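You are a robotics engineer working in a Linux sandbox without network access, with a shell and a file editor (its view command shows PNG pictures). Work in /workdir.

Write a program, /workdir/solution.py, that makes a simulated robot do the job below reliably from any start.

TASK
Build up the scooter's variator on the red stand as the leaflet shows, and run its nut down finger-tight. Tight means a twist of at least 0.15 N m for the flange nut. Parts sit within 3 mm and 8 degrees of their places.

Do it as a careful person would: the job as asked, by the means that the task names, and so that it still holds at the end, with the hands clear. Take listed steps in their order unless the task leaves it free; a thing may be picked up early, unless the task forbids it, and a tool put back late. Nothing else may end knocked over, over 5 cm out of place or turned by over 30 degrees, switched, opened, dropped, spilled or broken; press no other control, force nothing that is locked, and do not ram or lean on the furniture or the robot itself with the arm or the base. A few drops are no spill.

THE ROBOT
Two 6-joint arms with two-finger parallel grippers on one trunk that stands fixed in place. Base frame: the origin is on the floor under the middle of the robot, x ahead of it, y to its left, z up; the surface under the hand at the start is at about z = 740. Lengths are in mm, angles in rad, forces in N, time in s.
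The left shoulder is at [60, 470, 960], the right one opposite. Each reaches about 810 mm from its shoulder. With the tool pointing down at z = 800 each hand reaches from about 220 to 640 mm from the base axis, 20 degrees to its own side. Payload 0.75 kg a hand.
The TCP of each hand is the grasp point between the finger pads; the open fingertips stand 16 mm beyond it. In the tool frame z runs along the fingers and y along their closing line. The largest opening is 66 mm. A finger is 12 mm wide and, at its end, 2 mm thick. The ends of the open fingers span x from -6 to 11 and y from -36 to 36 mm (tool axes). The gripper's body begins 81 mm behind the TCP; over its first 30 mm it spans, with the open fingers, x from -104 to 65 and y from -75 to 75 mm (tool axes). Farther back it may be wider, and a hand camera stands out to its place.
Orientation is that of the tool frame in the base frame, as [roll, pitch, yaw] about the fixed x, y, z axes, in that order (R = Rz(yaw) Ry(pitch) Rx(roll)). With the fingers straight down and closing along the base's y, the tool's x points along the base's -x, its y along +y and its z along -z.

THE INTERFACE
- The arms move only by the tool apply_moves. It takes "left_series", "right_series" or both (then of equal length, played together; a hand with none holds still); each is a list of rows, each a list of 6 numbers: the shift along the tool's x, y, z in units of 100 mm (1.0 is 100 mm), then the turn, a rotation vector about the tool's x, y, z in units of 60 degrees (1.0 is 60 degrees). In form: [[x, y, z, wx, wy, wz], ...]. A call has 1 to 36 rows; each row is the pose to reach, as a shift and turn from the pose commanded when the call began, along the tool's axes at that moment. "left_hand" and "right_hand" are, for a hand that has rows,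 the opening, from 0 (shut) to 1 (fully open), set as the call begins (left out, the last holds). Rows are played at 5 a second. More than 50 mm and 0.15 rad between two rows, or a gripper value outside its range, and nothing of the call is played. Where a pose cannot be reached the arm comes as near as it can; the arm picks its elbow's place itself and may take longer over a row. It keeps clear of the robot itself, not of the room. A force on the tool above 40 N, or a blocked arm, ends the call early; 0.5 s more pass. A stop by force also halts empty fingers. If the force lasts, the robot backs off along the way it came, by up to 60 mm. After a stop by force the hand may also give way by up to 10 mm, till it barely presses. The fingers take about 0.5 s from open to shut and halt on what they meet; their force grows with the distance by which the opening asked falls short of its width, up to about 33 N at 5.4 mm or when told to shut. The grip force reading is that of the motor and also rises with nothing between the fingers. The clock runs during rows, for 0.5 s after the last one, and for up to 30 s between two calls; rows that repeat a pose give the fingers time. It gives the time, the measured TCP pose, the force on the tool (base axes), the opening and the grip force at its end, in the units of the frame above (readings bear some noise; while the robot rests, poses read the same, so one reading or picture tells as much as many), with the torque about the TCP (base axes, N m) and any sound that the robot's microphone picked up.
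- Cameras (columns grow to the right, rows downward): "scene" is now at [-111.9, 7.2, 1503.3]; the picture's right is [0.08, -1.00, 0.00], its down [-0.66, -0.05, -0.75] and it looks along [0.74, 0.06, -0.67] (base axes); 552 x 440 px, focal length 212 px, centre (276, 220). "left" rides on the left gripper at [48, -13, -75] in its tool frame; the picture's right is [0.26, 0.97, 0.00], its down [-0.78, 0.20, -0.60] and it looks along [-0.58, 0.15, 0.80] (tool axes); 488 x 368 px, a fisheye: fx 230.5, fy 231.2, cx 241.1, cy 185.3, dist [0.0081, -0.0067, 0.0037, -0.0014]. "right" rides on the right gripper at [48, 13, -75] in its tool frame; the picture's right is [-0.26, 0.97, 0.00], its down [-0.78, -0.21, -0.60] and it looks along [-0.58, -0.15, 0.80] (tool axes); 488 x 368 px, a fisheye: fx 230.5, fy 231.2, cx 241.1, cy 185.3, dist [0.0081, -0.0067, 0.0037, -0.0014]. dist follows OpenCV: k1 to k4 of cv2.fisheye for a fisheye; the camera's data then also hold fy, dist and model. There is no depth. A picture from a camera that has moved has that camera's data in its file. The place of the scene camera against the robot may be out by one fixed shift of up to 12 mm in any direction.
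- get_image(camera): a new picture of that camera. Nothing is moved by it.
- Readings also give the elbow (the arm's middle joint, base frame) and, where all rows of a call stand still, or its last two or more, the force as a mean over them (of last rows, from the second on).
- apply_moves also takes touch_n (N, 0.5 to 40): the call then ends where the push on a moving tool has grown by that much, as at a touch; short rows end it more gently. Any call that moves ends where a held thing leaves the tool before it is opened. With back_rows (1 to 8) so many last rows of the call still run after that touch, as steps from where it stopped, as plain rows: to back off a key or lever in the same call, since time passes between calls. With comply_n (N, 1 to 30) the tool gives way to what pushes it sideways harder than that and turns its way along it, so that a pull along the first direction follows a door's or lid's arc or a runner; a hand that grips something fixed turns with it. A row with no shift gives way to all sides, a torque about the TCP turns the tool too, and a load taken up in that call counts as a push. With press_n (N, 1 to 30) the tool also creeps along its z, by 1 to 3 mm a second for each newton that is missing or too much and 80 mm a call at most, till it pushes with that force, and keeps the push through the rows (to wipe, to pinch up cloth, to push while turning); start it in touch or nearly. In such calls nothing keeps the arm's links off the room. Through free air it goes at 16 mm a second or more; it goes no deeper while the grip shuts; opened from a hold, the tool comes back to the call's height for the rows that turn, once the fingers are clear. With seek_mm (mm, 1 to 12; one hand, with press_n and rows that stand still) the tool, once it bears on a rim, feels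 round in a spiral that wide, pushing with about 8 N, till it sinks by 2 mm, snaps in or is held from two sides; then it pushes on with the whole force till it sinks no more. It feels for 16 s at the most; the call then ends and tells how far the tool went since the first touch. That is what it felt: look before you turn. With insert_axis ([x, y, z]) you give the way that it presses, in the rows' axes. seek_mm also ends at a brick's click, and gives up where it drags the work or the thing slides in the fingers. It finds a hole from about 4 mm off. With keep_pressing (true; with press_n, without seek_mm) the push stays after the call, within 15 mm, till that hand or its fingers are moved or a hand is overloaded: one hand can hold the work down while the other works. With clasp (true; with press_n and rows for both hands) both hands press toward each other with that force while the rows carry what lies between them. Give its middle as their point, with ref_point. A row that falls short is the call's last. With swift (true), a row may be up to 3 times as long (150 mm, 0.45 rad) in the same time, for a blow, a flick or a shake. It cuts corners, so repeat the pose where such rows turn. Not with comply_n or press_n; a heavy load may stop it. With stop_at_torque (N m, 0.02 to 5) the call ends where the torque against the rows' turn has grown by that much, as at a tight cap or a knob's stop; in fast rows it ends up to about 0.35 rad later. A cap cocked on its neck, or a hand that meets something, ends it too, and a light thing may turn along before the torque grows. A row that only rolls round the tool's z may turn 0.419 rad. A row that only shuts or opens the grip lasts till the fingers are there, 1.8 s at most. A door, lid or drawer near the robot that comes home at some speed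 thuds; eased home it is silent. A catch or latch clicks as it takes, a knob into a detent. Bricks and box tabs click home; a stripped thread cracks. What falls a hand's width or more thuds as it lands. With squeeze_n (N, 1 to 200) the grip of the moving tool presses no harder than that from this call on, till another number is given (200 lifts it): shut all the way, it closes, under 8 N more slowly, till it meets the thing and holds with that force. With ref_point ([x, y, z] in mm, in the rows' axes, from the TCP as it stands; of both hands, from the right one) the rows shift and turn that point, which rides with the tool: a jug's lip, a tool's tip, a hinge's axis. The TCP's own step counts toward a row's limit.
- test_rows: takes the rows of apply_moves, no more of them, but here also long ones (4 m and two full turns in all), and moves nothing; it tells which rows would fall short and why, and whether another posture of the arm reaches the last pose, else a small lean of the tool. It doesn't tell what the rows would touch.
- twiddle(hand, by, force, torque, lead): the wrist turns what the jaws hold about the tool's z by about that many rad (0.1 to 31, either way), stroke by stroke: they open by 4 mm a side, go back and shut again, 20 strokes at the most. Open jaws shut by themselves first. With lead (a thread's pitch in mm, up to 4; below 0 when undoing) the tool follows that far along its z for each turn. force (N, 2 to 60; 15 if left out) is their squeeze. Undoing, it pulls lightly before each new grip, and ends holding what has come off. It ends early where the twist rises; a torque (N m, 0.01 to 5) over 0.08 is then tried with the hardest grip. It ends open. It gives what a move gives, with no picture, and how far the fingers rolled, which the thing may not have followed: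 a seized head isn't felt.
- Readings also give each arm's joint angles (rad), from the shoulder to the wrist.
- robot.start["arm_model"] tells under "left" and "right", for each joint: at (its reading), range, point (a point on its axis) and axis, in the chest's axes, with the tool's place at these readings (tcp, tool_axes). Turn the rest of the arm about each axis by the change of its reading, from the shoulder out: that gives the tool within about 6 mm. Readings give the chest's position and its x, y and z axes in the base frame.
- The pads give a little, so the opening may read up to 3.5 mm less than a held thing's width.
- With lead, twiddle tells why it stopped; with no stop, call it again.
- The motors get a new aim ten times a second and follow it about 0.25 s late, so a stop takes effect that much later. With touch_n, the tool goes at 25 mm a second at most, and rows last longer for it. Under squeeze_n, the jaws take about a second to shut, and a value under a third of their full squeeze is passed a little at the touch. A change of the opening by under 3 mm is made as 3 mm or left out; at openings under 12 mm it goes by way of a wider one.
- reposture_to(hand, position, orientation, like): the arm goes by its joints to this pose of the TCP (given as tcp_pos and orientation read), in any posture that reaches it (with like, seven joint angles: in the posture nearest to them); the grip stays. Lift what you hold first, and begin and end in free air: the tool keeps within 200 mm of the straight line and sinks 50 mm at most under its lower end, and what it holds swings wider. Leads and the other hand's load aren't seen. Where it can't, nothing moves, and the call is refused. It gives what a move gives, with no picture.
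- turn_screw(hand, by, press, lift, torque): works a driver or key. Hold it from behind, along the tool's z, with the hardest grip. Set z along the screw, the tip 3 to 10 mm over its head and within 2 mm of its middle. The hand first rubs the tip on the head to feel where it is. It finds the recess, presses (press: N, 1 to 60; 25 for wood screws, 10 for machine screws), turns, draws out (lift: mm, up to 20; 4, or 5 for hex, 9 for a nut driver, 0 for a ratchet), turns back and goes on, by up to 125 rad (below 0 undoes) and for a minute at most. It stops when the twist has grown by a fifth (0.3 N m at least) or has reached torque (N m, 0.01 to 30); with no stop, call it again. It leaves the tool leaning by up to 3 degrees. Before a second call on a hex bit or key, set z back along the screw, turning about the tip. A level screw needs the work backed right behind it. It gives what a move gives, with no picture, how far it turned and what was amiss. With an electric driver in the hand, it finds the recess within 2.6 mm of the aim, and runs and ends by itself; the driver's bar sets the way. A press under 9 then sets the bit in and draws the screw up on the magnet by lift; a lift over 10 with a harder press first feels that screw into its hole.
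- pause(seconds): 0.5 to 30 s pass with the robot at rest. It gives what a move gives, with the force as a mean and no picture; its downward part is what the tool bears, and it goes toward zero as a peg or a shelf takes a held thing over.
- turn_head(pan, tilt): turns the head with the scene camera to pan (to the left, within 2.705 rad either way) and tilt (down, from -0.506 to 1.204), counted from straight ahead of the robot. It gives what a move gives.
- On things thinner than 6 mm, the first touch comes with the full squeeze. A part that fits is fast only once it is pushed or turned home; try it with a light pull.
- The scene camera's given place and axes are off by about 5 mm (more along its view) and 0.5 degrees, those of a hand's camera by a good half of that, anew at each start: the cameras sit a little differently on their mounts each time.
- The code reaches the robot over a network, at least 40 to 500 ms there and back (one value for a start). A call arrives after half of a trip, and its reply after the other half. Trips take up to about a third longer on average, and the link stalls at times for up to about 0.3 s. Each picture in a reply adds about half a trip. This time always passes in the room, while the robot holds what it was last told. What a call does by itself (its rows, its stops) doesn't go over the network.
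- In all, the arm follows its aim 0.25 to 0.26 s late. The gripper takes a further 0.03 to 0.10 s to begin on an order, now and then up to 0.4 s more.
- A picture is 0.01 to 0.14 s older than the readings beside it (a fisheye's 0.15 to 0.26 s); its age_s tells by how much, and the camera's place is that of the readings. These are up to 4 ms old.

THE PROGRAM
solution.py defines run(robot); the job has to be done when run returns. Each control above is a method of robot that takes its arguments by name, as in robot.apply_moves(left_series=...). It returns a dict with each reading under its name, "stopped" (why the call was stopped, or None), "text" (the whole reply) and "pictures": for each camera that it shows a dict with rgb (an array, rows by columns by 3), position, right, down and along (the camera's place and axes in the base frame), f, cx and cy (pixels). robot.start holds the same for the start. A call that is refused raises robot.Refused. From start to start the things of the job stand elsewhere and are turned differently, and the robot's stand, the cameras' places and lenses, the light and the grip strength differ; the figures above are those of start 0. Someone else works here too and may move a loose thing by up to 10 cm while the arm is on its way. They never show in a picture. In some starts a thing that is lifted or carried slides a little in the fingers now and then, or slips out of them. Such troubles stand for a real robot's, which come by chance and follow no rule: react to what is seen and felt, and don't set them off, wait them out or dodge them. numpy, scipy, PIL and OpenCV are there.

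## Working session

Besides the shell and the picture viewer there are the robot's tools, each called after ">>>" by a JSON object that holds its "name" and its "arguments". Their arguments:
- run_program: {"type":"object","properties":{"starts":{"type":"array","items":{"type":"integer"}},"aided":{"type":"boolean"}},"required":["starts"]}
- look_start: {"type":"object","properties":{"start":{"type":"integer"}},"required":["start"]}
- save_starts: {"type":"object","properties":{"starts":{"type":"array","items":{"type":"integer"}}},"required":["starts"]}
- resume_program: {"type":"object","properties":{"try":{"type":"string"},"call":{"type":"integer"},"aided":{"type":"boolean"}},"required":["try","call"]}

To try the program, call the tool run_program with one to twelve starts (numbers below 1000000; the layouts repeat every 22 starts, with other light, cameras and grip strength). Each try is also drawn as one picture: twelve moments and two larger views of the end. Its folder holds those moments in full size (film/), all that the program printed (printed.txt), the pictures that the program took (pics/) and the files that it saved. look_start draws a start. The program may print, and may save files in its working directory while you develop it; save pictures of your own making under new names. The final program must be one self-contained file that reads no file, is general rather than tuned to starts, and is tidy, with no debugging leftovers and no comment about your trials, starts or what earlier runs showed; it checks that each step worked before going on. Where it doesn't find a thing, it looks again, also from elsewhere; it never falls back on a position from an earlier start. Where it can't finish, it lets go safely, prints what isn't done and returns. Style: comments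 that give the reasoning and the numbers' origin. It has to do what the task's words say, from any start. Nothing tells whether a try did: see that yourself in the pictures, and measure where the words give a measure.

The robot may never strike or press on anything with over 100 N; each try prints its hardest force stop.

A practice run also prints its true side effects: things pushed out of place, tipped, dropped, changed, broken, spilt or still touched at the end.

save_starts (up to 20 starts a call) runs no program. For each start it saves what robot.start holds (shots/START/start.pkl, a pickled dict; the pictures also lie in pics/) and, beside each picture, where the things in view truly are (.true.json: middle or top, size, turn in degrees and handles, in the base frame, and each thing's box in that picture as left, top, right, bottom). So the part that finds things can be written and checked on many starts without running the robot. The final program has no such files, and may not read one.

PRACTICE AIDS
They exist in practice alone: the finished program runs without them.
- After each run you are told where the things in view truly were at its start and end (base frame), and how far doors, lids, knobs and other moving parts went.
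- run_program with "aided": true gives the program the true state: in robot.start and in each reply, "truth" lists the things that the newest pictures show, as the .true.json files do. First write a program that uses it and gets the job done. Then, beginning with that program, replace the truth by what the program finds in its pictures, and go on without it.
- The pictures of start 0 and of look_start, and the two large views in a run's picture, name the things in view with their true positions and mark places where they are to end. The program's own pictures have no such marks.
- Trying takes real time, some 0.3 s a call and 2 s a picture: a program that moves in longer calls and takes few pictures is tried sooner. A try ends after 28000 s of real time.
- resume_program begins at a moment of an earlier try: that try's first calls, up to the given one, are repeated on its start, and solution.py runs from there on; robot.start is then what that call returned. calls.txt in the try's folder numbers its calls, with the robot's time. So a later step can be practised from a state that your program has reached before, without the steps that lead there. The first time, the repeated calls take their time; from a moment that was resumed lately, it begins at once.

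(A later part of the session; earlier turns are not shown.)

```bash
cd /workdir; cat src/f_colour.py src/g_bench.py src/h_find.py
```

```text
# ---------------------------------------------------------------- colours

class Colours:
    """The pixels of a hand camera's picture, sorted by their colour against the bench mat's."""

    def __init__(self, view):
        soft = cv2.GaussianBlur(view.rgb, (0, 0), 0.7)
        logs = np.log(soft + 8)
        red, blue, light = logs[..., 0] - logs[..., 1], logs[..., 2] - logs[..., 1], soft[..., 1]
        rows, columns = np.indices(light.shape)
        uv = np.dstack([columns, rows])
        self.rays = view.ray(uv[::2, ::2])
        self.view = view
        self.open = view.inside(uv, 2) & ~self.covered(view.screens, 2)
        # The mat is the only large blue thing; ratios to it cancel the camera's colour cast.
        bluish = self.open & (blue - red > 0.2) & (light > 60)
        if bluish.sum() > 3000 or view.arm.mat is None:
            view.arm.mat = [np.median(c[bluish]) for c in (red, blue, light)]
        red, blue, light = red - view.arm.mat[0], blue - view.arm.mat[1], light / view.arm.mat[2]
        self.light = light
        # Measured (red, blue) against the mat: wood (0.38, -0.4), rollers and brass (0.45, -0.8
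        # to -1.4; in a glare 0.25, -0.5), slides (-0.3, -0.7), the stand's foot (1.2, -0.1) and
        # steel (0.2, -0.07).
        self.mat = self.open & (red < 0.1) & (blue > -0.15) & (light > 0.35)
        self.wood = self.open & (red > 0.29) & (red < 0.62) & (blue < -0.27) & (blue > -0.66)
        self.masks = {
            "yellow": (red > 0.15) & (blue < np.minimum(-0.08 - 1.5 * red, -0.45)) & (light > 0.2),
            "green": (red < 0.1) & (blue < -0.22) & (red + blue < -0.42),
            "grey": (red > 0.1) & (red < 0.31) & (blue > -0.22) & (blue < 0.1),
            "red": (red > 0.75) & (blue > -0.4) & (light > 0.15)}
        for mask in self.masks.values():
            mask &= self.open

    def among(self, solids):
        """This picture, for fitting a part that these solids may partly hide."""
        colours = copy.copy(self)
        colours.view = copy.copy(self.view)
        colours.view.screens = self.view.screens + solids
        return colours

    def covered(self, solids, grow=0):
        """The pixels behind which some solids lie, and so many pixels round them."""
        hit = np.isfinite(self.view.reach(self.rays.reshape(-1, 3), solids))
        hit = np.kron(hit.reshape(self.rays.shape[:2]), np.ones((2, 2), np.uint8))
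        return cv2.dilate(hit, np.ones((2 * grow + 1,) * 2, np.uint8)) > 0

    def blobs(self, mask, z):
        """Each patch of a mask: its middle at height z, its area there (mm2), its pixels."""
        count, labels, stats, centres = cv2.connectedComponentsWithStats(mask.astype(np.uint8))
        for i in range(1, count):
            if stats[i, cv2.CC_STAT_AREA] >= 12:
                p = self.view.on_level(centres[i], z)
                scale = norm(p - self.view.eye) / self.view.f[0]
                yield p, stats[i, cv2.CC_STAT_AREA] * scale ** 2, labels == i


# ---------------------------------------------------------------- the bench and what is on it

BOARD = TABLE + 9  # top of the two parts boards
CLOTH = TABLE + 45  # folds of the duster
CELL = 3.0
GRID = np.mgrid[230:800:CELL, -600:600:CELL].transpose(1, 2, 0)
COLOUR = {"boss": "grey", "plate": "grey", "roller": "yellow", "nut": "yellow", "slide": "green"}
LUMP = Shape(3.0)  # stands in for a small thing that has not been looked at closely
LUMP.tube(0, 14, -12, 12)


class Part:
    def __init__(self, colour, T, kind=None):
        self.colour, self.T, self.kind = colour, T, kind
        self.failures = self.laid = 0

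    @property
    def p(self):
        return self.T[:3, 3]

    @property
    def solid(self):
        return SHAPES.get(self.kind, LUMP), self.T


@functools.lru_cache(None)
def gripper_points(opening):
    """Points on the gripper (tool frame) and the room each needs beyond the fingertips'."""
    points = []
    for back in 0, 2, 4.5, 8, 12, 17, 24, 32, 41, 51, 62, 77:
        xs = np.linspace(-1.2 - 0.36 * back, 8.5 + 0.21 * back + 6 * (back > 55), 5)
        ys = opening / 2 + np.linspace(0.08 * back, min(2.8 + 0.42 * back, 27), 3)
        points += itertools.product(xs, np.r_[ys, -ys], [15.7 - back])
    # The body as the task gives it, the camera in front of it and the wrist behind it.
    points += itertools.product(np.linspace(-104, 65, 13), np.linspace(-75, 75, 11), [-81])
    points += itertools.product(np.linspace(-104, 65, 7), np.linspace(-75, 75, 7), [-111])
    points += itertools.product((35, 48, 61), (-28, -14, 0, 14, 28), [-68])
    points = np.r_[np.array(points), ring(50, -140, 16), ring(50, -175, 16)]
    return points, np.clip((8 - points[:, 2]) / 20, 0, 4)


class Bench:
    def __init__(self):
        self.stand = None
        self.fitted = []  # (kind, pose in the stand's frame) of what is already built in
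        self.parts = []
        self.heights = np.full(GRID.shape[:2], TABLE)
        self.fixtures = []  # the leaflet, once it is seen

    def floor(self, points):
        cell = np.round((np.asarray(points)[..., :2] - GRID[0, 0]) / CELL).astype(int)
        cell = np.clip(cell, 0, np.array(self.heights.shape) - 1)
        return self.heights[cell[..., 0], cell[..., 1]]

    def from_stud(self, p):
        return np.inf if self.stand is None else norm((p - self.stand[:3, 3])[:2])

    def seats(self, kind):
        return [T for other, T in self.fitted if other == kind]

    def floors(self, p, radius):
        """The levels that a thing at p may be resting on."""
        if self.from_stud(p) < RIM:  # the plate, or else the pulley's floor and its walls
            return TABLE + np.array([55.5] if self.seats("plate") else [31, 38])
        levels = np.minimum(self.floor(p + ring(radius, 0, 12)), BOARD)
        on_foot = self.stand is not None and np.abs(carry(inv(self.stand), p)[:2]).max() < 70
        return np.unique(np.r_[levels, [TABLE + 11] * bool(on_foot)])

    def assembly(self):
        if self.stand is None:
            return []
        return [(STAND, self.stand)] + [(SHAPES[kind], self.stand @ T) for kind, T in self.fitted]

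    def solids(self, but=None):
        return self.fixtures + self.assembly() + [p.solid for p in self.parts if p is not but]

    def room(self, points, margins, solids):
        """The least distance of some points from everything, less their margins."""
        floor = self.floor(points)
        # Pegs and rails stand up to 8 mm over the boards; only fingertips are let that low.
        room = points[:, 2] - floor - 2 * margins * (floor == BOARD)
        for shape, T in solids:
            near = np.flatnonzero(((points - T[:3, 3]) ** 2).sum(1) < (shape.radius + 25) ** 2)
            if len(near):
                room[near] = np.minimum(room[near], shape.distance(carry(inv(T), points[near])))
        return (room - margins).min()

    def clearance(self, tool, opening, solids=None, held=None):
        points, margins = gripper_points(round(opening))
        if held:
            corners = carry(held[1], held[0].corners)
            points, margins = np.r_[points, corners], np.r_[margins, np.zeros(len(corners))]
        return self.room(carry(tool, points), margins, self.solids() if solids is None else solids)

    def chart(self, pictures):
        """Map the boards and the duster from pictures sorted by colour."""
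        cells = np.dstack([GRID, np.full(GRID.shape[:2], BOARD)])
        mat, wood, cloth = np.zeros((3, *GRID.shape[:2]))
        for colours in pictures:
            view = colours.view
            uv = view.pixel(cells).astype(np.float32)
            near = np.linalg.norm(cells - view.eye, axis=-1) < 420
            free = ~colours.covered(self.fixtures + self.assembly(), 2)
            yellow = np.zeros_like(free)
            for _, area, pixels in colours.blobs(colours.masks["yellow"], BOARD):
                if area > 1800:  # more than three rollers side by side
                    yellow |= pixels
            for votes, mask in (mat, colours.mat), (wood, colours.wood), (cloth, yellow):
                votes += near * cv2.remap((mask & free).astype(np.uint8), uv, None, cv2.INTER_NEAREST)
        self.heights[:] = TABLE
        for votes, height in (wood - mat - cloth, BOARD), (cloth - mat - wood, CLOTH):
            mask = ndimage.binary_opening(votes > 0, iterations=2).astype(np.uint8)
            for outline in cv2.findContours(mask, cv2.RETR_EXTERNAL, cv2.CHAIN_APPROX_SIMPLE)[0]:
                # Parts leave holes in a board's picture, but a board is convex.
                outline = cv2.convexHull(outline) if height == BOARD else outline
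                if cv2.contourArea(outline) * CELL ** 2 > 1500:
                    cv2.fillPoly(self.heights, [outline], height)

    def find_leaflet(self, pictures):
        """The leaflet stands on the front edge of the one large pale patch behind the stand."""
        edge = []
        for colours in pictures:
            paper = colours.masks["grey"] & (colours.light > 1.0) & ~colours.covered(self.assembly(), 3)
            for _, area, pixels in colours.blobs(ndimage.binary_opening(paper, iterations=2), TABLE):
                x, y, _ = colours.view.on_level(np.argwhere(pixels)[:, ::-1], TABLE).T
                for strip in range(-450, 450, 10):
                    near = x[(np.abs(y - strip) < 5) & (x > 560) & (x < 850)]
                    if area > 20000 and len(near) > 5:
                        edge.append((near.min(), strip))
        if len(edge) > 20:
            x, y = np.array(edge).T
            front = np.percentile(x, 8)
            ends = np.percentile(y[x < front + 40], [1, 99]) + [-12, 12]
            leaflet = Shape(3.0)  # it leans back by more than 1 in 4
            leaflet.block([(x, y, z) for y in ends for x, z in ((0, 0), (75, 300), (150, 0))])
            self.fixtures = [(leaflet, shift(front, 0, TABLE))]
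            print("leaflet", front, ends)  #D

    def in_bounds(self, p):
        return (GRID[0, 0, 0] < p[0] < 780 and abs(p[1]) < 540
                and (self.floor(p + ring(8, 0, 6)) < CLOTH).all())


# ---------------------------------------------------------------- finding things in pictures

# The ways each part can rest: which of its own directions points up, and how many quarter
# turns it is from the way it goes in.
RESTS = {"boss": [((0, 0, 1), 0), ((1, 0, 0), 1)],
         "roller": [((1, 0, 0), 0), ((0, 0, 1), 1)],
         "plate": [((0, 0, 1), 0)],
         "nut": [((0, 0, 1), 0), ((0, 1, 0.2), 1), ((0, 0, -1), 2)],
         "slide": [((0, 0, 1), 0), ((1, 0, 0), 1), ((-1, 0, 0), 1), ((0, 1, 0), 1),
                   ((0, -1, 0), 1), ((0, 0, -1), 2)]}
# The turn about its own z after which a part looks the same.
SYMMETRY = {"boss": 0, "roller": 0, "plate": 120 * DEG, "nut": 60 * DEG, "slide": 2 * PI}


def upright(up):
    """The least turn that makes this direction point up."""
    up = unit(up)
    axis = np.cross(up, UP) if abs(up[2]) < 0.9999 else np.array([1.0, 0, 0])
    return turn(unit(axis) * np.arccos(np.clip(up[2], -1, 1)))


def attitudes(kind, ups, step):
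    """All the different looks of a part with one of these directions up, step apart."""
    for up in ups:
        if abs(unit(up)[2]) > 0.9999:
            period = SYMMETRY[kind]
        else:
            period = PI if SYMMETRY[kind] == 0 and up[2] == 0 else 2 * PI
        for yaw in np.arange(0, period + 1e-6 - step / 2 * (period > 0), step):
            yield rz(yaw) @ upright(up)


def askew(kind):
    """Directions that may point up when a part leans on something."""
    if SYMMETRY[kind] == 0:
        return [(np.sin(a), 0, np.cos(a)) for a in np.radians([22, 45, 68])]
    if kind == "slide":
        return [up for up in itertools.product((-1, 0, 1), repeat=3) if np.abs(up).sum() > 1]
    tilts = [11] if kind == "plate" else [22, 45]
    turns = np.arange(0, SYMMETRY[kind] - 0.01, 30 * DEG)
    return [(np.sin(a) * np.cos(b), np.sin(a) * np.sin(b), np.cos(a))
            for a in np.radians(tilts) for b in turns]


def foot(shape, T):
    """How far a posed shape reaches below its origin."""
    return -(shape.corners @ T[2, :3]).min()


def overlap(colours, kind, T):
    """The share of the part's outline, and of the band round it, that has the right colour."""
    if kind == "boss":  # it mirrors whatever is round it
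        return 1.0
    view, shape = colours.view, SHAPES[kind]
    uv = view.pixel(carry(T, shape.corners))
    low = np.maximum(uv.min(0).astype(int) - 4, 0)
    high = np.minimum(uv.max(0).astype(int) + 6, view.rgb.shape[1::-1])
    if (high - low < 3).any():
        return 0.0
    window = np.s_[low[1]:high[1], low[0]:high[0]]
    rays = view.ray(np.dstack(np.mgrid[window][::-1]).reshape(-1, 2))
    hit = view.reach(rays, [(shape, T)]) < view.reach(rays, view.screens)
    hit = hit.reshape(high[::-1] - low[::-1])
    hit, mask = map(ndimage.binary_fill_holes, (hit, colours.masks[COLOUR[kind]][window]))
    counted = ndimage.binary_dilation(hit, iterations=4) & colours.open[window]
    return (hit & mask & counted).sum() / (((hit | mask) & counted).sum() + 10)


def refit(colours, kind, T, prior, spans=(4, 3, 3, 2, 2)):
    """The fit near T, with a score from 0 to 1 for edges and colour together."""
    fit = fit_edges([colours.view], SHAPES[kind], T, prior, spans)
    fit.kind = kind
    fit.score = fit.agree * overlap(colours, kind, fit.T) * min(fit.count / 30, 1)
    return fit


def hypotheses(colours, kind, uv, floors, ups, loose, keep=6):
    """The best fits of a part that shows at pixel uv and touches one of these floors."""
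    view, shape = colours.view, SHAPES[kind]
    found = []
    for R in attitudes(kind, ups, 8 * DEG if kind == "plate" else 20 * DEG):
        for floor in floors:
            z = floor + foot(shape, R)
            T = pose(view.on_level(uv, z)) @ R
            # A patch's middle is off the part's by up to half the part's size.
            angle = (0.7 if kind == "boss" else 0.3) * shape.radius / norm(T[:3, 3] - view.eye)
            T, score = sweep(view, shape, T, angle, max(1.5, angle * view.f[0] / 6))
            found.append((score, pose(view.on_level(view.pixel(T[:3, 3]), z), T[:3, :3])))
    found.sort(key=lambda item: -item[0])
    prior = spread((5, 5, 4), (12, 12, 15)) if loose else spread((5, 5, 1.2), (2, 2, 15))
    spans = (6, 5, 4, 3, 2, 2) if loose else (4, 3, 3, 2, 2)
    return [refit(colours, kind, T, prior, spans) for _, T in found[:keep]]


def recognise(colours, kinds, p, bench, thorough=True):
    """What lies at p, and how: fits, best first."""
    uv, fits = colours.view.pixel(p), []
    for kind in kinds:
        floors = bench.floors(p, SHAPES[kind].radius + 3)
        fits += hypotheses(colours, kind, uv, floors, [up for up, _ in RESTS[kind]], kind == "plate")
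    if thorough and (len(floors) > 1 or max(fit.score for fit in fits) < 0.6):
        for kind in kinds:
            for fit in hypotheses(colours, kind, uv, floors[:1] + 2, askew(kind), True):
                fit.score *= 1 if kind == "plate" else 0.92  # the freer fit must earn its place
                fits.append(fit)
    return sorted(fits, key=lambda fit: -fit.score)


def track(colours, kind, T, mm=4.0):
    """The fit of a part that lies within so many millimetres of T, at the same height."""
    view = colours.view
    found = sweep(view, SHAPES[kind], T, mm / norm(T[:3, 3] - view.eye), 1.5)[0]
    T = pose(view.on_level(view.pixel(found[:3, 3]), T[2, 3]), T[:3, :3])
    return refit(colours, kind, T, spread((3, 3, 1.2), (2.5, 2.5, 8)))


def cross_check(pictures, fit):
    """A fit made good in several pictures at once, which also tells its height."""
    joint = fit_edges([colours.view for colours in pictures], SHAPES[fit.kind], fit.T,
                      spread(3, (4, 4, 8)), (5, 4, 3, 3, 2))
    # From one picture to the next the camera's pose errs by about 0.7 mm.
    joint.kind, joint.score = fit.kind, np.mean([
        refit(colours, fit.kind, joint.T, spread(0.7, 1.5), (3, 2, 2)).score for colours in pictures])
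    return joint


def alike(a, b):
    """Whether two fits show the same part lying the same way in the same place."""
    if a.kind != b.kind or norm((a.T - b.T)[:3, 3]) > 5:
        return False
    turns = [gap(a.T @ spin, b.T)[3:] for spin in lookalikes(a.kind)]
    return min(map(norm, turns)) < 25 * DEG


def lookalikes(kind):
    """The turns that leave a part as it was (every 15 degrees, for a round one)."""
    if SYMMETRY[kind]:
        return [rz(a) for a in np.arange(0, 2 * PI - 0.01, SYMMETRY[kind])]
    return [rz(a) @ rx(flip) for a in np.radians(range(0, 360, 15)) for flip in (0, PI)]


def distinct(fits, most=3):
    """The best fits that differ from each other."""
    kept = []
    for fit in sorted(fits, key=lambda fit: -fit.score):
        if len(kept) < most and not any(alike(fit, other) for other in kept):
            kept.append(fit)
    return kept


def levelled(kind, T):
    """A round part's pose spun about its axis till its x is level, as the grasps count from x."""
    if SYMMETRY[kind] or abs(T[2, 2]) > 0.97:
        return T
    x = unit(np.cross(UP, T[:3, 2]))
    return pose(T[:3, 3], np.c_[x, np.cross(T[:3, 2], x), T[:3, 2]])


def patches(colours, bench, colour, but=None):
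    """The patches of a colour that nothing known accounts for: middle, area, and if it is whole."""
    view = colours.view
    # Nothing on the stand or the plate is yellow or green, so a stray part shows on them too.
    bare = [LUMP] + [STAND, SHAPES["plate"]] * (colour != "grey")
    known = [solid for solid in bench.solids(but) if solid[0] not in bare]
    mask = colours.masks[colour] & ~colours.covered(known, 3)
    # Grey also arises where wood and mat blur together, but only a pixel or two wide.
    if colour == "grey":
        mask = cv2.morphologyEx(mask.astype(np.uint8), cv2.MORPH_OPEN, np.ones((3, 3), np.uint8))
    cut = ndimage.binary_dilation(~colours.open, iterations=2)
    for p, area, pixels in colours.blobs(mask, BOARD + 4):
        ray, length = unit(p - view.eye), norm(p - view.eye)
        nearer = min(view.reach(ray[None], bench.assembly())[0] - 8, length)
        p, area = view.eye + nearer * ray, area * (nearer / length) ** 2
        if area > 90 and bench.in_bounds(p) and nearer < 400:
            yield p, area, not (pixels & cut).any()


def note_small_parts(pictures, bench):
    """List the yellow and green things, each where its nearest picture shows it."""
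    for colour in "yellow", "green":
        seen = [(norm(p - colours.view.eye), p, colours.view) for colours in pictures
                for p, area, whole in patches(colours, bench, colour) if whole and area < 1800]
        for distance, p, view in sorted(seen, key=lambda item: item[0]):
            if all(norm(np.cross(part.p - view.eye, unit(p - view.eye))) > 11 + 0.02 * distance
                   for part in bench.parts if part.colour == colour):
                if bench.from_stud(p) > RIM:
                    p = view.on_level(view.pixel(p), min(bench.floor(p), BOARD) + 8)
                bench.parts.append(Part(colour, pose(p)))


def forget_missing(colours, bench):
    """Strike off the yellow and green things that a close picture ought to show, and does not."""
    view = colours.view
    for part in list(bench.parts):
        points = part.p + np.r_[ring(4, 0, 6), ring(9, 0, 12)]
        if part.colour != "grey" and norm(part.p - view.eye) < 230 \
                and view.sees(points, bench.solids(part)).all():
            u, v = view.pixel(points).round().astype(int).T
            if colours.open[v, u].all() and not colours.masks[part.colour][v, u].any():
                print("  forgetting", part.kind or part.colour, part.p, "in view", view.index)  #D
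                bench.parts.remove(part)


def note_steel_part(pictures, bench, kind):
    """The plate and the boss are grey like much else, so their edges have to show as well."""
    least, most = (3000, 14000) if kind == "plate" else (90, 1800)
    seen = [(norm(p - colours.view.eye) + 150 * (not whole), p, colours) for colours in pictures
            for p, area, whole in patches(colours, bench, "grey") if least < area < most]
    tried, best = [], (0.25, None)
    for _, p, colours in sorted(seen, key=lambda item: item[0]):
        if sum(norm(p - other) < 25 for other in tried) >= 2 or best[0] > 0.55:
            continue
        tried.append(p)
        for fit in recognise(colours, [kind], p, bench, kind == "plate")[:2]:
            views = [c.view for c in pictures if norm(c.view.eye - p) < 380
                     and c.view.sees(fit.T[None, :3, 3], bench.assembly())[0]]
            support = sorted(sweep(view, SHAPES[kind], fit.T, 0.012, 1.5)[1] for view in views)
            score = np.sqrt(fit.score * max(sum(support[-3:]), 0) / 3)
            print("  ", kind, P6(fit.T), "%.2f %.2f" % (fit.score, score), np.round(support, 2).tolist())  #D
            best = max(best, (score, fit.T), key=lambda item: item[0])
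    if best[1] is not None:
        bench.parts.append(Part("grey", best[1], kind))


def sight_stand(view, T, screens=(), search=0.0):
    """Fit the stand near T; search is how far (rad) it may be off in the picture."""
    view = copy.copy(view)
    view.screens = view.screens + list(screens)
    if not search:
        return fit_edges([view], STAND, T, spread(3, 1.5), (4, 3, 2, 2))
    away = T[:3, 3] - view.eye
    starts = [sweep(view, STAND, pose(farther * search * away) @ T @ rz(a * search), search)
              for a in (-0.5, 0, 0.5) for farther in (-0.3, 0, 0.3)]
    starts.sort(key=lambda item: -item[1])
    return max((fit_edges([view], STAND, T, spread(15, 5), (6, 4, 4, 3, 3, 2, 2, 2))
                for T, _ in starts[:3]), key=lambda fit: fit.agree)


def discover_stand(colours):
    """The stand's pose from one picture, but for half a turn; None if it does not show."""
    view = colours.view
    red = np.concatenate([np.zeros((0, 2))] + [
        np.argwhere(pixels)[:, ::-1] for p, area, pixels in colours.blobs(colours.masks["red"], TABLE + 11)
        if area > 300 and 250 < p[0] < 720 and abs(p[1]) < 400])
    if len(red) < 150:
        return None
    corners = view.on_level(red, TABLE + 11)[:, :2]
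    middle = (np.percentile(corners, 1, 0) + np.percentile(corners, 99, 0)) / 2
    T = shift(*middle, TABLE)
    # Before the arm is calibrated, the bench may seem over a centimetre higher or lower.
    for step, blur in (6, 2.5), (2, 1.2):
        grid = np.mgrid[-13:14, -13:14, -2:3].reshape(3, -1).T * [step, step, 0.8 * step + 2]
        poses = [shift(*d) @ T for d in grid]
        T = poses[likeness(view, ROUND, poses, blur).argmax()]
    T = fit_edges([view], ROUND, T, spread(10, 3), (4, 4, 3, 3)).T
    turns = sorted(((likeness(view, STAND, [T @ rz(a)], 1.5)[0], a)
                    for a in np.radians(range(0, 180, 3))), reverse=True)
    return max((fit_edges([view], STAND, T @ rz(a), spread(10, 4)) for _, a in turns[:4]),
               key=lambda fit: fit.agree)
```

```bash
cd /workdir; cat src/i_grasp.py
```

```text
# ---------------------------------------------------------------- choosing grasps

PAD = np.array([3.0, 0, 11])  # the spot of the pads that is laid on a part (tool frame)
# Where each part belongs, in the stand's frame.
SEATS = {"boss": [shift(z=33)],
         "roller": [T @ shift(33.7, 0, 41) @ rx(PI / 2) for T in CHANNELS],
         "plate": [T @ shift(z=59) for T in RIBS],
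         "slide": [T @ shift(50, 0, 57.3) for T in RIBS],
         "nut": [shift(z=72)]}
# How far the tool may lean (degrees) as it builds a part in, and how high over the seat it starts.
LEAN = {"boss": 21, "roller": 36, "plate": 11, "slide": 11, "nut": 3}
ENTRY = {"boss": 78, "roller": 30, "plate": 38, "slide": 18, "nut": 25}


def lean(T):
    return np.arccos(np.clip(-T[2, 2], -1, 1)) / DEG


def pinches(kind):
    """Closing direction, point between the pads, width, and whether it serves to build in."""
    x, y, z = np.eye(3)
    across = ring(1, 0, 24)[:12]
    return {"boss": [(a, h * z, 22, h != 0) for a in across for h in (12, 0, -12)],
            "roller": [(z, 0 * z, 15, True)] + [(a, 0 * z, 20, False) for a in across],
            "plate": [(a, 3.5 * z, 30, True) for a in across],
            "nut": [(a, 2.2 * z, 19, True) for a in across[2::4]],
            "slide": [(y, 5 * z, 20, True), (x, 2 * z, 12, False), (z, 0 * z, 18.8, False)],
            "stand": [(a, 50 * z, 12, False) for a in across]}[kind]


class Grasp:
    """The tool's pose T in the part's frame, and the part's width there."""

    def __init__(self, T, width, builds):
        self.T, self.width, self.builds = T, width, builds

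    def holds(self, opening):
        """Whether fingers that halted at this opening have the part; the pads give up to 3.5 mm."""
        return self.width - 4.5 < opening < self.width + 2.5


@functools.lru_cache(None)
def grasps(kind):
    found = []
    for closing, point, width, builds in pinches(kind):
        first = -UP if closing[2] == 0 else np.array([1.0, 0, 0])
        for y, angle in itertools.product((closing, -closing), range(0, 360, 5)):
            T = pose(point, np.c_[np.cross(y, first), y, first]) @ ry(angle * DEG)
            # The nut has to lie on the tool's axis, which is what the wrist turns about.
            T = T @ pose(-PAD * [kind != "nut", 1, 1])
            # The boss is built in by the end that is nearer to the hand.
            found.append(Grasp(T, width, builds and (kind != "boss" or T[2, 2] * point[2] < 0)))
    return found


def turns_needed(kind, up):
    """How many quarter turns a part with this direction up is from the way it goes in."""
    if SYMMETRY[kind] == 0:
        up = np.array([norm(up[:2]), 0, abs(up[2])])
    return max(RESTS[kind], key=lambda rest: unit(rest[0]) @ up)[1] if kind != "nut" else \
        round(np.arccos(np.clip(up[2], -1, 1)) / (PI / 2))


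def posture_cost(arm, T, lift):
    """The awkwardness of a tool pose that is also needed so much higher; inf if out of reach."""
    q = arm.joints(T, 0.03)
    if q is None or arm.joints(shift(z=lift) @ T) is None:
        return np.inf
    wrist = T[:3, 3] - WRIST * T[:3, 2]
    if norm((wrist - SHOULDER[arm.hand])[:2]) < 190 or wrist[0] < 170:  # the robot's own body
        return np.inf
    spare = np.minimum(q - LOWEST, HIGHEST - q)
    return 40 * np.maximum(0.3 - spare, 0).sum() + 1.5 * abs(q[5])


def room_cost(room):
    """Under 2.5 mm of room costs more and more; a little less than none is a mere brush."""
    return 3 * max(2.5 - room, 0) ** 2 if room > -4 else np.inf


class Planner:
    """Chooses how to take a part, and where it then goes: to its seat, or to a better place."""

    def __init__(self, bench, arms):
        self.bench, self.arms = bench, arms

    def free_seats(self, kind):
        return [T for T in SEATS[kind]
                if all(norm((T - taken)[:3, 3]) > 15 for taken in self.bench.seats(kind))]

    def seating(self, arm, kind, grasp, solids):
        """The cost of building a part in with this grasp, and its best pose on the stand."""
        options = []
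        for seat, spin in itertools.product(self.free_seats(kind), lookalikes(kind)):
            T = self.bench.stand @ seat @ spin @ grasp.T
            if lean(T) < LEAN[kind]:
                cost = posture_cost(arm, T, ENTRY[kind]) + 0.5 * lean(T)
                options.append((cost, seat @ spin, T))
        best = np.inf, None
        for cost, seat, T in sorted(options, key=lambda option: option[0]):
            if cost >= best[0]:
                break
            cost += room_cost(self.bench.clearance(shift(z=2.5) @ T, grasp.width + 4, solids))
            best = min(best, (cost, seat), key=lambda option: option[0])
        return best

    def spots(self, arm, part, keep_clear=()):
        """Bare places on the mat where the hand has room and reaches down upright, best first."""
        size = SHAPES[part.kind].radius
        others = [(T[:2, 3], 95 if shape is STAND else shape.radius)
                  for shape, T in self.bench.solids(part)[len(self.bench.fixtures):]]
        others += [(p, 95) for p in keep_clear]
        found = []
        for x, y in itertools.product(range(290, 480, 15), range(120, 470, 15)):
            p = np.array([x, arm.side * y, TABLE])
            if norm((p - SHOULDER[arm.hand])[:2]) < 530 and x - size > 245 \
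                    and self.bench.floor(p + ring(size + 15, 0, 16)).max() == TABLE:
                room = min([norm(p[:2] - other) - r - size for other, r in others] + [70])
                if room > 22:
                    found.append((0.1 * abs(x - 330) + 0.04 * abs(y - 270) - 0.6 * room, p))
        found.sort(key=lambda item: item[0])
        apart = []
        for _, p in found:
            if len(apart) < 5 and all(norm(p - other) > 40 for other in apart):
                apart.append(p)
        return apart

    def layings(self, kind, grasp):
        """Attitudes in which this grasp can set a part down: cost, turns left, attitude."""
        closing, approach = grasp.T[:3, 1], grasp.T[:3, 2]
        ups = [unit(up) for up, _ in RESTS[kind]]
        if SYMMETRY[kind] == 0:
            side = np.cross(closing, UP) if abs(closing[2]) < 0.7 else approach * [1, 1, 0]
            ups = [UP, -UP, unit(side), -unit(side)]
        for up in ups:
            if abs(up @ closing) < 0.26 and up @ approach < -0.45:
                R = upright(up)
                angle = lean(R @ grasp.T)
                # Let go up to 12 degrees askew, a part rights itself, and the hand leans less.
                for less in (0, 6, 12) if angle > 25 else (0,):
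                    tipped = turn(unit(np.cross((R @ grasp.T)[:3, 2], -UP)) * less * DEG) @ R
                    yield 0.3 * angle + 0.6 * less, turns_needed(kind, up), tipped

    def laying(self, arm, part, grasp, spots, solids, most_turns=2):
        """The cost of setting a part down with this grasp, and its best pose on the mat."""
        best = np.inf, None
        for cost, turns, R in sorted(self.layings(part.kind, grasp), key=lambda o: o[0] + 100 * o[1]):
            if turns > most_turns:
                continue
            height = UP * foot(SHAPES[part.kind], R)
            for (rank, p), yaw in itertools.product(enumerate(spots), range(0, 360, 20)):
                T = pose(p + height) @ rz(yaw * DEG) @ R
                total = cost + 100 * turns + 2 * rank
                if total < best[0]:
                    total += posture_cost(arm, T @ grasp.T, 35)
                if total < best[0]:
                    total += room_cost(self.bench.clearance(T @ grasp.T, grasp.width + 10, solids))
                best = min(best, (total, T), key=lambda option: option[0])
        return best

    def picks(self, kind, T):
        """The grasps of a part at T that an arm reaches, cheapest first."""
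        found = []
        for grasp in grasps(kind):
            tool = T @ grasp.T
            slant = np.arcsin(min(abs(tool[2, 1]), 1)) / DEG
            if lean(tool) < 56 and slant < 46:
                for arm in self.arms:
                    cost = posture_cost(arm, tool, 30) + 0.3 * lean(tool) + 0.6 * slant
                    if cost < np.inf and arm.joints(tool @ shift(z=-30)) is not None:
                        found.append((cost, arm, grasp))
        return sorted(found, key=lambda item: item[0])

    def fit_in(self, T, grasp, solids):
        """The cost of getting the fingers round a part, the grasp as it fits, and the opening."""
        best = np.inf, None, None
        for back, play in itertools.product((0, 1.5, 3), (12, 7)):
            cost = 2.5 * back + 12 - play
            if cost < best[0]:
                shorter = Grasp(grasp.T @ shift(z=-back), grasp.width, grasp.builds)
                cost += room_cost(min(self.bench.clearance(T @ shorter.T @ shift(z=-away),
                                                           grasp.width + play, solids)
                                      for away in (0, 15)))
                best = min(best, (cost, shorter, grasp.width + play), key=lambda option: option[0])
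        return best

    def plan(self, part, build=True, keep_clear=()):
        """Arm, grasp, opening, and whether the part can go straight to its seat; or None."""
        solids = self.bench.solids(part)
        spots = {arm: self.spots(arm, part, keep_clear) for arm in self.arms}
        turns = turns_needed(part.kind, part.T[2, :3])
        # Merely moving a part is no gain when it already lies in a good place.
        most_turns = turns - (build and part.laid >= 2 and turns > 0)
        best = np.inf, None
        picks = self.picks(part.kind, part.T)
        for direct in (True, False) if build and turns == 0 else (False,):
            for cost, arm, grasp in picks:
                if direct and not grasp.builds:
                    continue
                least = 0 if direct else 60 + min(
                    [c + 100 * left for c, left, _ in self.layings(part.kind, grasp)] + [np.inf])
                if cost + least >= best[0]:
                    continue
                more, grasp, opening = self.fit_in(part.T, grasp, solids)
                if cost + more + least >= best[0]:
                    continue
                if direct:
                    more += self.seating(arm, part.kind, grasp, solids)[0]
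                else:
                    more += 60 + self.laying(arm, part, grasp, spots[arm], solids, most_turns)[0]
                best = min(best, (cost + more, (arm, grasp, opening, direct)), key=lambda o: o[0])
        print("plan %s cost %.0f" % (part.kind, best[0]), best[1] and (best[1][0].hand, best[1][1].width, "lean %.0f" % lean(part.T @ best[1][1].T), best[1][2], best[1][3]))  #D
        return best[1]
```

```bash
cd /workdir; cat src/j_job.py
```

```text
# ---------------------------------------------------------------- the job

class Worker:
    """Moves the arms about the bench and keeps the picture of the bench up to date."""

    def __init__(self, robot):
        self.robot = robot
        self.arms = [Arm(robot, hand) for hand in HANDS]
        self.bench = Bench()
        self.planner = Planner(self.bench, self.arms)
        self.sightings, self.stay, self.sweeps = [], 0, 0
        self.carried = None  # the part last taken, with its grasp

    # ------------------------------------------------------------ getting about

    def raised(self, arm, q, z):
        """The posture with the tool at least at height z, drawn in where the reach demands."""
        T = forward(arm.hand, q)
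        inward = unit((SHOULDER[arm.hand] - T[:3, 3]) * [1, 1, 0])
        for back in range(0, 200, 4):
            higher = arm.joints(pose(inward * back + UP * max(z - T[2, 3], 0)) @ T, -0.07)
            if higher is not None:
                return higher
        return q

    def route(self, arm, goal, opening):
        """Up, across by the joints and down again, as low as leaves 14 mm of room."""
        solids, opening = self.bench.solids(), max(opening, arm.width)

        def room(q):
            return self.bench.clearance(forward(arm.hand, q), opening, solids, arm.held)

        def between(a, b):
            n = int(np.abs((b - a) * [28, 28, 20, 10, 10, 7.5]).max()) + 1  # about 20 mm apart
            return [a + (b - a) * (i + 1) / n for i in range(n)]

        ends = arm.tool[2, 3], forward(arm.hand, goal)[2, 3]
        tight = min(room(arm.q), room(goal)) - 1
        best = (-np.inf, None)
        for z in [min(ends)] + list(np.arange(max(ends), max(max(ends), 960) + 1, 20)):
            a, b = self.raised(arm, arm.q, z), self.raised(arm, goal, z)
            lifts, across = between(arm.q, a) + between(b, goal), between(a, b)
            spare = min(min(map(room, across)) - 14, min(map(room, lifts)) - min(tight, 5))
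            if spare > best[0]:
                best = spare, [a, b, goal]
            if spare >= 0:
                break
        return best[1]

    def travel(self, arm, T, opening=None):
        goal = arm.joints(T)
        if goal is None:
            raise Trouble("a pose is out of reach")
        for other in self.arms:
            if other is not arm and norm((other.tool - T)[:2, 3]) < 380:
                self.park(other)
        for _ in range(3):
            if arm.follow(self.route(arm, goal, opening or 0), opening=opening, hold=2):
                return
            arm.glide(shift(z=20) @ arm.tool)
        raise Trouble("the arm is stopped on its way")

    def park(self, arm):
        home = shift(300, arm.side * 440, 960) @ DOWN
        if norm((arm.tool - home)[:3, 3]) > 40:
            arm.follow(self.route(arm, arm.joints(home), 0))

    def viewpoint(self, arm, p, distance, lean=10, swing=0, off=15):
        """A free pose from which p shows, so many degrees from the tool's axis, before the fingers."""
        sight = turn(unit(np.cross(UP, -arm.mount[:3, 3])) * off * DEG)[:3, 2]
        outward = heading(p - SHOULDER[arm.hand])
        solids = self.bench.solids()
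        options = itertools.product((0, 30, 70), range(0, 60, 10), (0, 25, -25, 60, -60))
        for farther, more, aside in sorted(options, key=lambda o: o[0] + o[1] + abs(o[2]) / 2):
            T = rz(outward + (swing + aside) * DEG) @ ry(-(lean + more) * DEG) @ DOWN
            T = pose(p - carry(T, arm.mount[:3, 3] + (distance + farther) * sight)) @ T
            if arm.joints(T, 0.05) is not None and self.bench.clearance(T, 66, solids, arm.held) > 12:
                eye = carry(T, arm.mount[:3, 3])
                sightline = eye + np.outer(np.linspace(0, 1 - 25 / distance, 30), p - eye)
                if self.bench.stand is None or self.bench.from_stud(p) < RIM \
                        or self.bench.room(sightline, np.zeros(30), self.bench.assembly()) > 8:
                    return T
        return None

    def view_of(self, arm, p, distance, **options):
        T = self.viewpoint(arm, p, distance, **options)
        if T is None:
            return None
        self.travel(arm, T, opening=None if arm.held else 66)
        return arm.look()

    # ------------------------------------------------------------ the stand and the calibration

    def fitted_solids(self):
        return self.bench.assembly()[1:]

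    def sight(self, view, search=0.0):
        """The stand's pose as this picture shows it, or None; it also serves the calibration."""
        fit = sight_stand(view, self.bench.stand, self.fitted_solids(), search)
        if search > 4 * DEG:  # from far off, the first fit may stop short
            fit = sight_stand(view, fit.T, self.fitted_solids(), 2 * DEG)
        print("  stand in", view.index, view.arm.hand, "%.2f" % fit.agree, fit.count, D6(gap(fit.T, self.bench.stand)))  #D
        dev_mark(view, "stand", fit.T)  #D
        if fit.agree < 0.55 or fit.count < 120:
            return None
        self.sightings.append(Sighting(view, fit, self.stay))
        return fit.T

    def recalibrate(self):
        self.bench.stand = calibrate(self.arms, self.sightings[:16] + self.sightings[16:][-16:])

    def sweep_bench(self):
        """Pictures of all the bench that the arms can reach, each time from other places."""
        views, n = [], self.sweeps
        self.sweeps += 1
        for arm in self.arms:
            for x, y in (400, 340), (600, 340), (610, 110), (420, 100):
                p = np.array([x + 30 * np.sin(2 * n), arm.side * (y + 40 * np.sin(n)), TABLE])
                views.append(self.view_of(arm, p, 250, lean=5, swing=25 * np.sin(4 * n), off=8))
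            self.park(arm)
        return [view for view in views if view]

    def find_stand(self, views):
        """Find the stand, and calibrate both arms on it."""
        fits = [(discover_stand(Colours(view)), view) for view in views]
        fits = [(fit.agree * min(fit.count / 700, 1), fit.T) for fit, _ in fits if fit]
        print("discover", [(round(s, 2), P6(T)) for s, T in fits])  #D
        if not fits or max(score for score, _ in fits) < 0.4:
            return False
        T = max(fits, key=lambda item: item[0])[1]
        self.bench.stand = shift(T[0, 3], T[1, 3], TABLE) @ rz(heading(T[:, 0]))
        # Views that differ in lean and roll tell the wrist's offsets apart.
        close = []
        for arm in self.arms:
            for distance, lean, swing in (190, 0, 35), (190, 35, 0), (190, 0, -35):
                close.append(self.view_of(arm, carry(self.bench.stand, 45 * UP), distance,
                                          lean=lean, swing=swing, off=5))
            self.park(arm)
        close = self.close_views = [view for view in close if view]
        seen = [(view, self.sight(view, 10 * DEG)) for view in close]
        seen = [(view, T) for view, T in seen if T is not None]
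        if {view.arm for view, _ in seen} != set(self.arms):
            self.sightings.clear()
            return False
        marks = [sum(likeness(view, MARKS, [T @ rz(k * PI / 3)], 0.8)[0] for view, T in seen)
                 for k in range(6)]
        print("marks", np.array(marks))  #D
        for sighting in self.sightings:
            sighting.seen = sighting.seen @ rz(np.argmax(marks) * PI / 3)
        self.recalibrate()
        # With the cameras placed better, the fits are made anew, and in the wide views too.
        self.sightings.clear()
        for view in close + views:
            if norm(view.eye - self.bench.stand[:3, 3]) < 340:
                self.sight(view.place(), 3 * DEG)
        self.recalibrate()
        return True

    # ------------------------------------------------------------ the loose parts

    def take_stock(self, views):
        pictures = [Colours(view.place()) for view in views]
        if not self.bench.fixtures:
            self.bench.find_leaflet(pictures)
        self.bench.chart(pictures)
        self.bench.parts = []
        for kind in "plate", "boss":
            if not self.bench.seats(kind):
                note_steel_part(pictures, self.bench, kind)
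        note_small_parts(pictures, self.bench)
        for colours in pictures:
            forget_missing(colours, self.bench)
        print([(p.kind or p.colour, p.p.round().tolist()) for p in self.bench.parts])  #D

    def get_to_know(self):
        for _ in range(3):
            views = self.sweep_bench()
            for arm in self.arms:
                arm.find_fingers([view for view in views if view.arm is arm])
            if self.find_stand([view.place() for view in views]):
                return self.take_stock(views + self.close_views)
        raise Trouble("the red stand was not found")

    def nearer_arm(self, p):
        return min(self.arms, key=lambda arm: norm((p - SHOULDER[arm.hand])[:2]))

    def examine(self, part):
        """Tell from close by what a part is and how it lies. False if it is not there."""
        bench, grey = self.bench, part.colour == "grey"
        kinds = [part.kind] if grey else [kind for kind in COLOUR if COLOUR[kind] == part.colour]
        arm, size = self.nearer_arm(part.p), SHAPES[kinds[0]].radius
        strayed = bench.from_stud(part.p) < RIM
        around, pictures, fits = [], [], []
        for swing in 0, 65, -65:
            view = self.view_of(arm, part.p, 125 + size, swing=swing)
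            if view is None:
                continue
            around.append(Colours(view))
            colours = around[-1].among(bench.assembly() * strayed)
            spots = [view.on_level(view.pixel(p), part.p[2])
                     for p, _, _ in patches(colours, bench, part.colour, part)]
            spots = [p for p in spots if norm(p - part.p) < size + 14] + [part.p] * (grey and strayed)
            if not spots:
                if pictures or strayed:
                    continue
                break
            pictures.append(colours)
            found = recognise(colours, kinds, min(spots, key=lambda p: norm(p - part.p)), bench)
            fits += distinct(found + ([track(colours, part.kind, part.T)] if part.kind else []), 4)
            if len(pictures) > 1:
                fits = [cross_check(pictures, fit) for fit in fits]
            fits = distinct(fits, 4)
            print("  examine", view.index, [(f.kind, "%.2f" % f.score, P6(f.T)) for f in fits[:2]])  #D
            dev_mark(view, fits[0].kind, fits[0].T, "%.2f" % fits[0].score)  #D
            lead = fits[0].score - max([fit.score for fit in fits[1:]] + [0])
            # Steel mirrors, and near a board's edge the height is open: both need two pictures.
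            plain = not grey and not strayed and len(bench.floors(part.p, size + 3)) == 1
            if (fits[0].score > 0.45 and lead > 0.04 if len(pictures) > 1 else
                    fits[0].score > 0.6 and lead > 0.1 and plain):
                break
        bench.parts.remove(part)
        if fits and fits[0].score > 0.25 and all(
                norm((fits[0].T - T)[:3, 3]) > 5 for _, T in bench.assembly()):
            part.kind, part.T = fits[0].kind, levelled(fits[0].kind, fits[0].T)
            # The same thing may have been listed twice, from two sides.
            bench.parts = [other for other in bench.parts if other.colour != part.colour
                           or norm((other.p - part.p)[:2]) > 11] + [part]
        for colours in around:
            forget_missing(colours, bench)
        note_small_parts(around[-1:], bench)
        return part in bench.parts

    def check_hold(self, arm, kind, grasp):
        """Measure how the part sits in the fingers now. Returns the picture that showed it."""
        view = arm.look()
        view.held = None
        colours, shape, expected = Colours(view.place()), SHAPES[kind], view.tool @ inv(grasp.T)
        prior = spread((2.5, 0.8, 2.5), (3, 10, 3), view.tool)

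        def best(starts):
            return max((refit(colours, kind, T, prior, (5, 4, 3, 3, 2, 2)) for T in starts),
                       key=lambda fit: fit.score)

        fit = best([expected, sweep(view, shape, expected, 0.05, 1.5)[0]])
        if fit.score < 0.45:  # it may have slid along the pads, or swung between them
            moves = [shift(x, 0, z) @ pose(PAD) @ ry(angle * DEG) @ pose(-PAD)
                     for x in (-4, 0, 4) for z in (0, 5) for angle in (-20, 0, 20)]
            slid = best([view.tool @ move @ inv(grasp.T) for move in moves])
            fit = slid if slid.score > fit.score + 0.1 else fit
        print("  hold", view.index, "w %.1f" % arm.width, "%.2f %.2f %d" % (fit.score, fit.agree, fit.count), D6(gap(inv(view.tool) @ fit.T, inv(grasp.T))))  #D
        dev_mark(view, kind, fit.T, "hold %.2f" % fit.score)  #D
        if fit.score > 0.3:
            grasp.T = inv(fit.T) @ view.tool
        arm.held = view.held = shape, inv(grasp.T)
        return view.place()

    def take(self, part, arm, grasp, opening):
        """Pick a part up. False if it was no longer where it had been seen, or did not come."""
        strayed = self.bench.from_stud(part.p) < RIM
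        lift = max(ENTRY[part.kind] * strayed, 30)
        self.travel(arm, part.T @ grasp.T @ shift(z=-30), opening)
        colours = Colours(arm.look()).among(self.bench.assembly() * strayed)
        fit = track(colours, part.kind, part.T)
        print("  pre-grasp", colours.view.index, "%.2f" % fit.score, D6(gap(fit.T, part.T)))  #D
        dev_mark(colours.view, part.kind, fit.T, "pre %.2f" % fit.score)  #D
        if fit.score > 0.3:
            part.T = fit.T
        elif part.failures < 2:  # a part that stays put but shows badly is taken all the same
            return False
        T = part.T @ grasp.T
        for back in 14, 0:
            arm.glide(T @ shift(z=-back), spacing=5)
            arm.settle(T @ shift(z=-back))
        print("  at grasp", D6(gap(inv(T) @ arm.tool, np.eye(4))))  #D
        # Closing draws the part to the middle, but leaves it as it lay in the other directions.
        off = inv(T) @ arm.tool
        grasp.T = grasp.T @ shift(off[0, 3], 0, off[2, 3])
        arm.grip(0)
        if grasp.holds(arm.width):
            arm.glide(shift(z=lift) @ T, spacing=6)
            if grasp.holds(arm.width):
                self.bench.parts.remove(part)
                self.carried = part, grasp
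                self.check_hold(arm, part.kind, grasp)
                return True
            if arm.width > 4:
                arm.glide(shift(z=3) @ T, spacing=6, free=False)
        print(f"the {part.kind} is not in the fingers as planned")
        self.let_go(arm, max(opening, arm.width + 6))
        return False

    def let_go(self, arm, opening, away=30):
        arm.held = None
        arm.grip(opening)
        arm.withdraw(arm.tool @ shift(z=-away))

    def lay(self, arm, keep_clear=()):
        """Set the held part down on the mat, as near to the way it goes in as can be."""
        part, grasp = self.carried
        spots, solids = self.planner.spots(arm, part, keep_clear), self.bench.solids()
        T = self.planner.laying(arm, part, grasp, spots, solids)[1]
        if not spots:
            raise Trouble(f"there is no place to put the {part.kind}")
        if T is None:  # it sits askew in the fingers, and has to settle as it will
            T = pose(spots[0]) @ DOWN @ inv(grasp.T)
            T = shift(z=max(foot(SHAPES[part.kind], T) + TABLE - T[2, 3], 17)) @ T
        self.travel(arm, shift(z=22) @ T @ grasp.T)
        self.check_hold(arm, part.kind, grasp)
        arm.glide(shift(z=3) @ T @ grasp.T, spacing=5)
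        arm.press(2, 7)
        part.T, part.laid, part.failures = arm.tool @ inv(grasp.T), part.laid + 1, 0
        print("  laid", P6(part.T), "foot %.1f" % (part.p[2] - foot(SHAPES[part.kind], part.T)), "lean %.0f" % lean(arm.tool))  #D
        self.let_go(arm, arm.width + 10)
        self.bench.parts.append(part)

    def clear_away(self, part, keep_clear):
        """Move a part that is in the way to a free place."""
        if part in self.bench.parts and self.examine(part):
            plan = self.planner.plan(part, False, keep_clear)
            if plan and self.take(part, *plan[:3]):
                self.lay(plan[0], keep_clear)
            else:
                part.failures += 1

    def candidates(self, kind):
        found = [part for part in self.bench.parts
                 if part.kind == kind or part.kind is None and part.colour == COLOUR[kind]]
        return sorted(found, key=lambda part: (part.failures, self.bench.from_stud(part.p) > RIM,
                                               -part.laid, part.kind is None, part.p[0]))

    def fetch(self, kind):
        """Get a part into a hand, held so that it can be built in. Returns arm and grasp."""
        for _ in range(16):
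            if not self.candidates(kind):
                raise Trouble(f"no {kind} is in sight")
            part = self.candidates(kind)[0]
            if not self.examine(part) or part.kind != kind:
                continue
            plan = self.planner.plan(part)
            if plan and self.take(part, *plan[:3]):
                arm, grasp, _, direct = plan
                if direct and self.planner.seating(arm, kind, grasp, self.bench.solids())[0] < np.inf:
                    return arm, grasp
                self.lay(arm)
                continue
            part.failures += 1
            if plan is None and part.failures > 1:  # its neighbours may leave the fingers no room
                for other in [other for other in self.bench.parts if other is not part]:
                    if norm(other.p - part.p) < other.solid[0].radius + part.solid[0].radius + 25:
                        self.clear_away(other, [part.p[:2]])
        raise Trouble(f"the {kind} could not be picked up")
```

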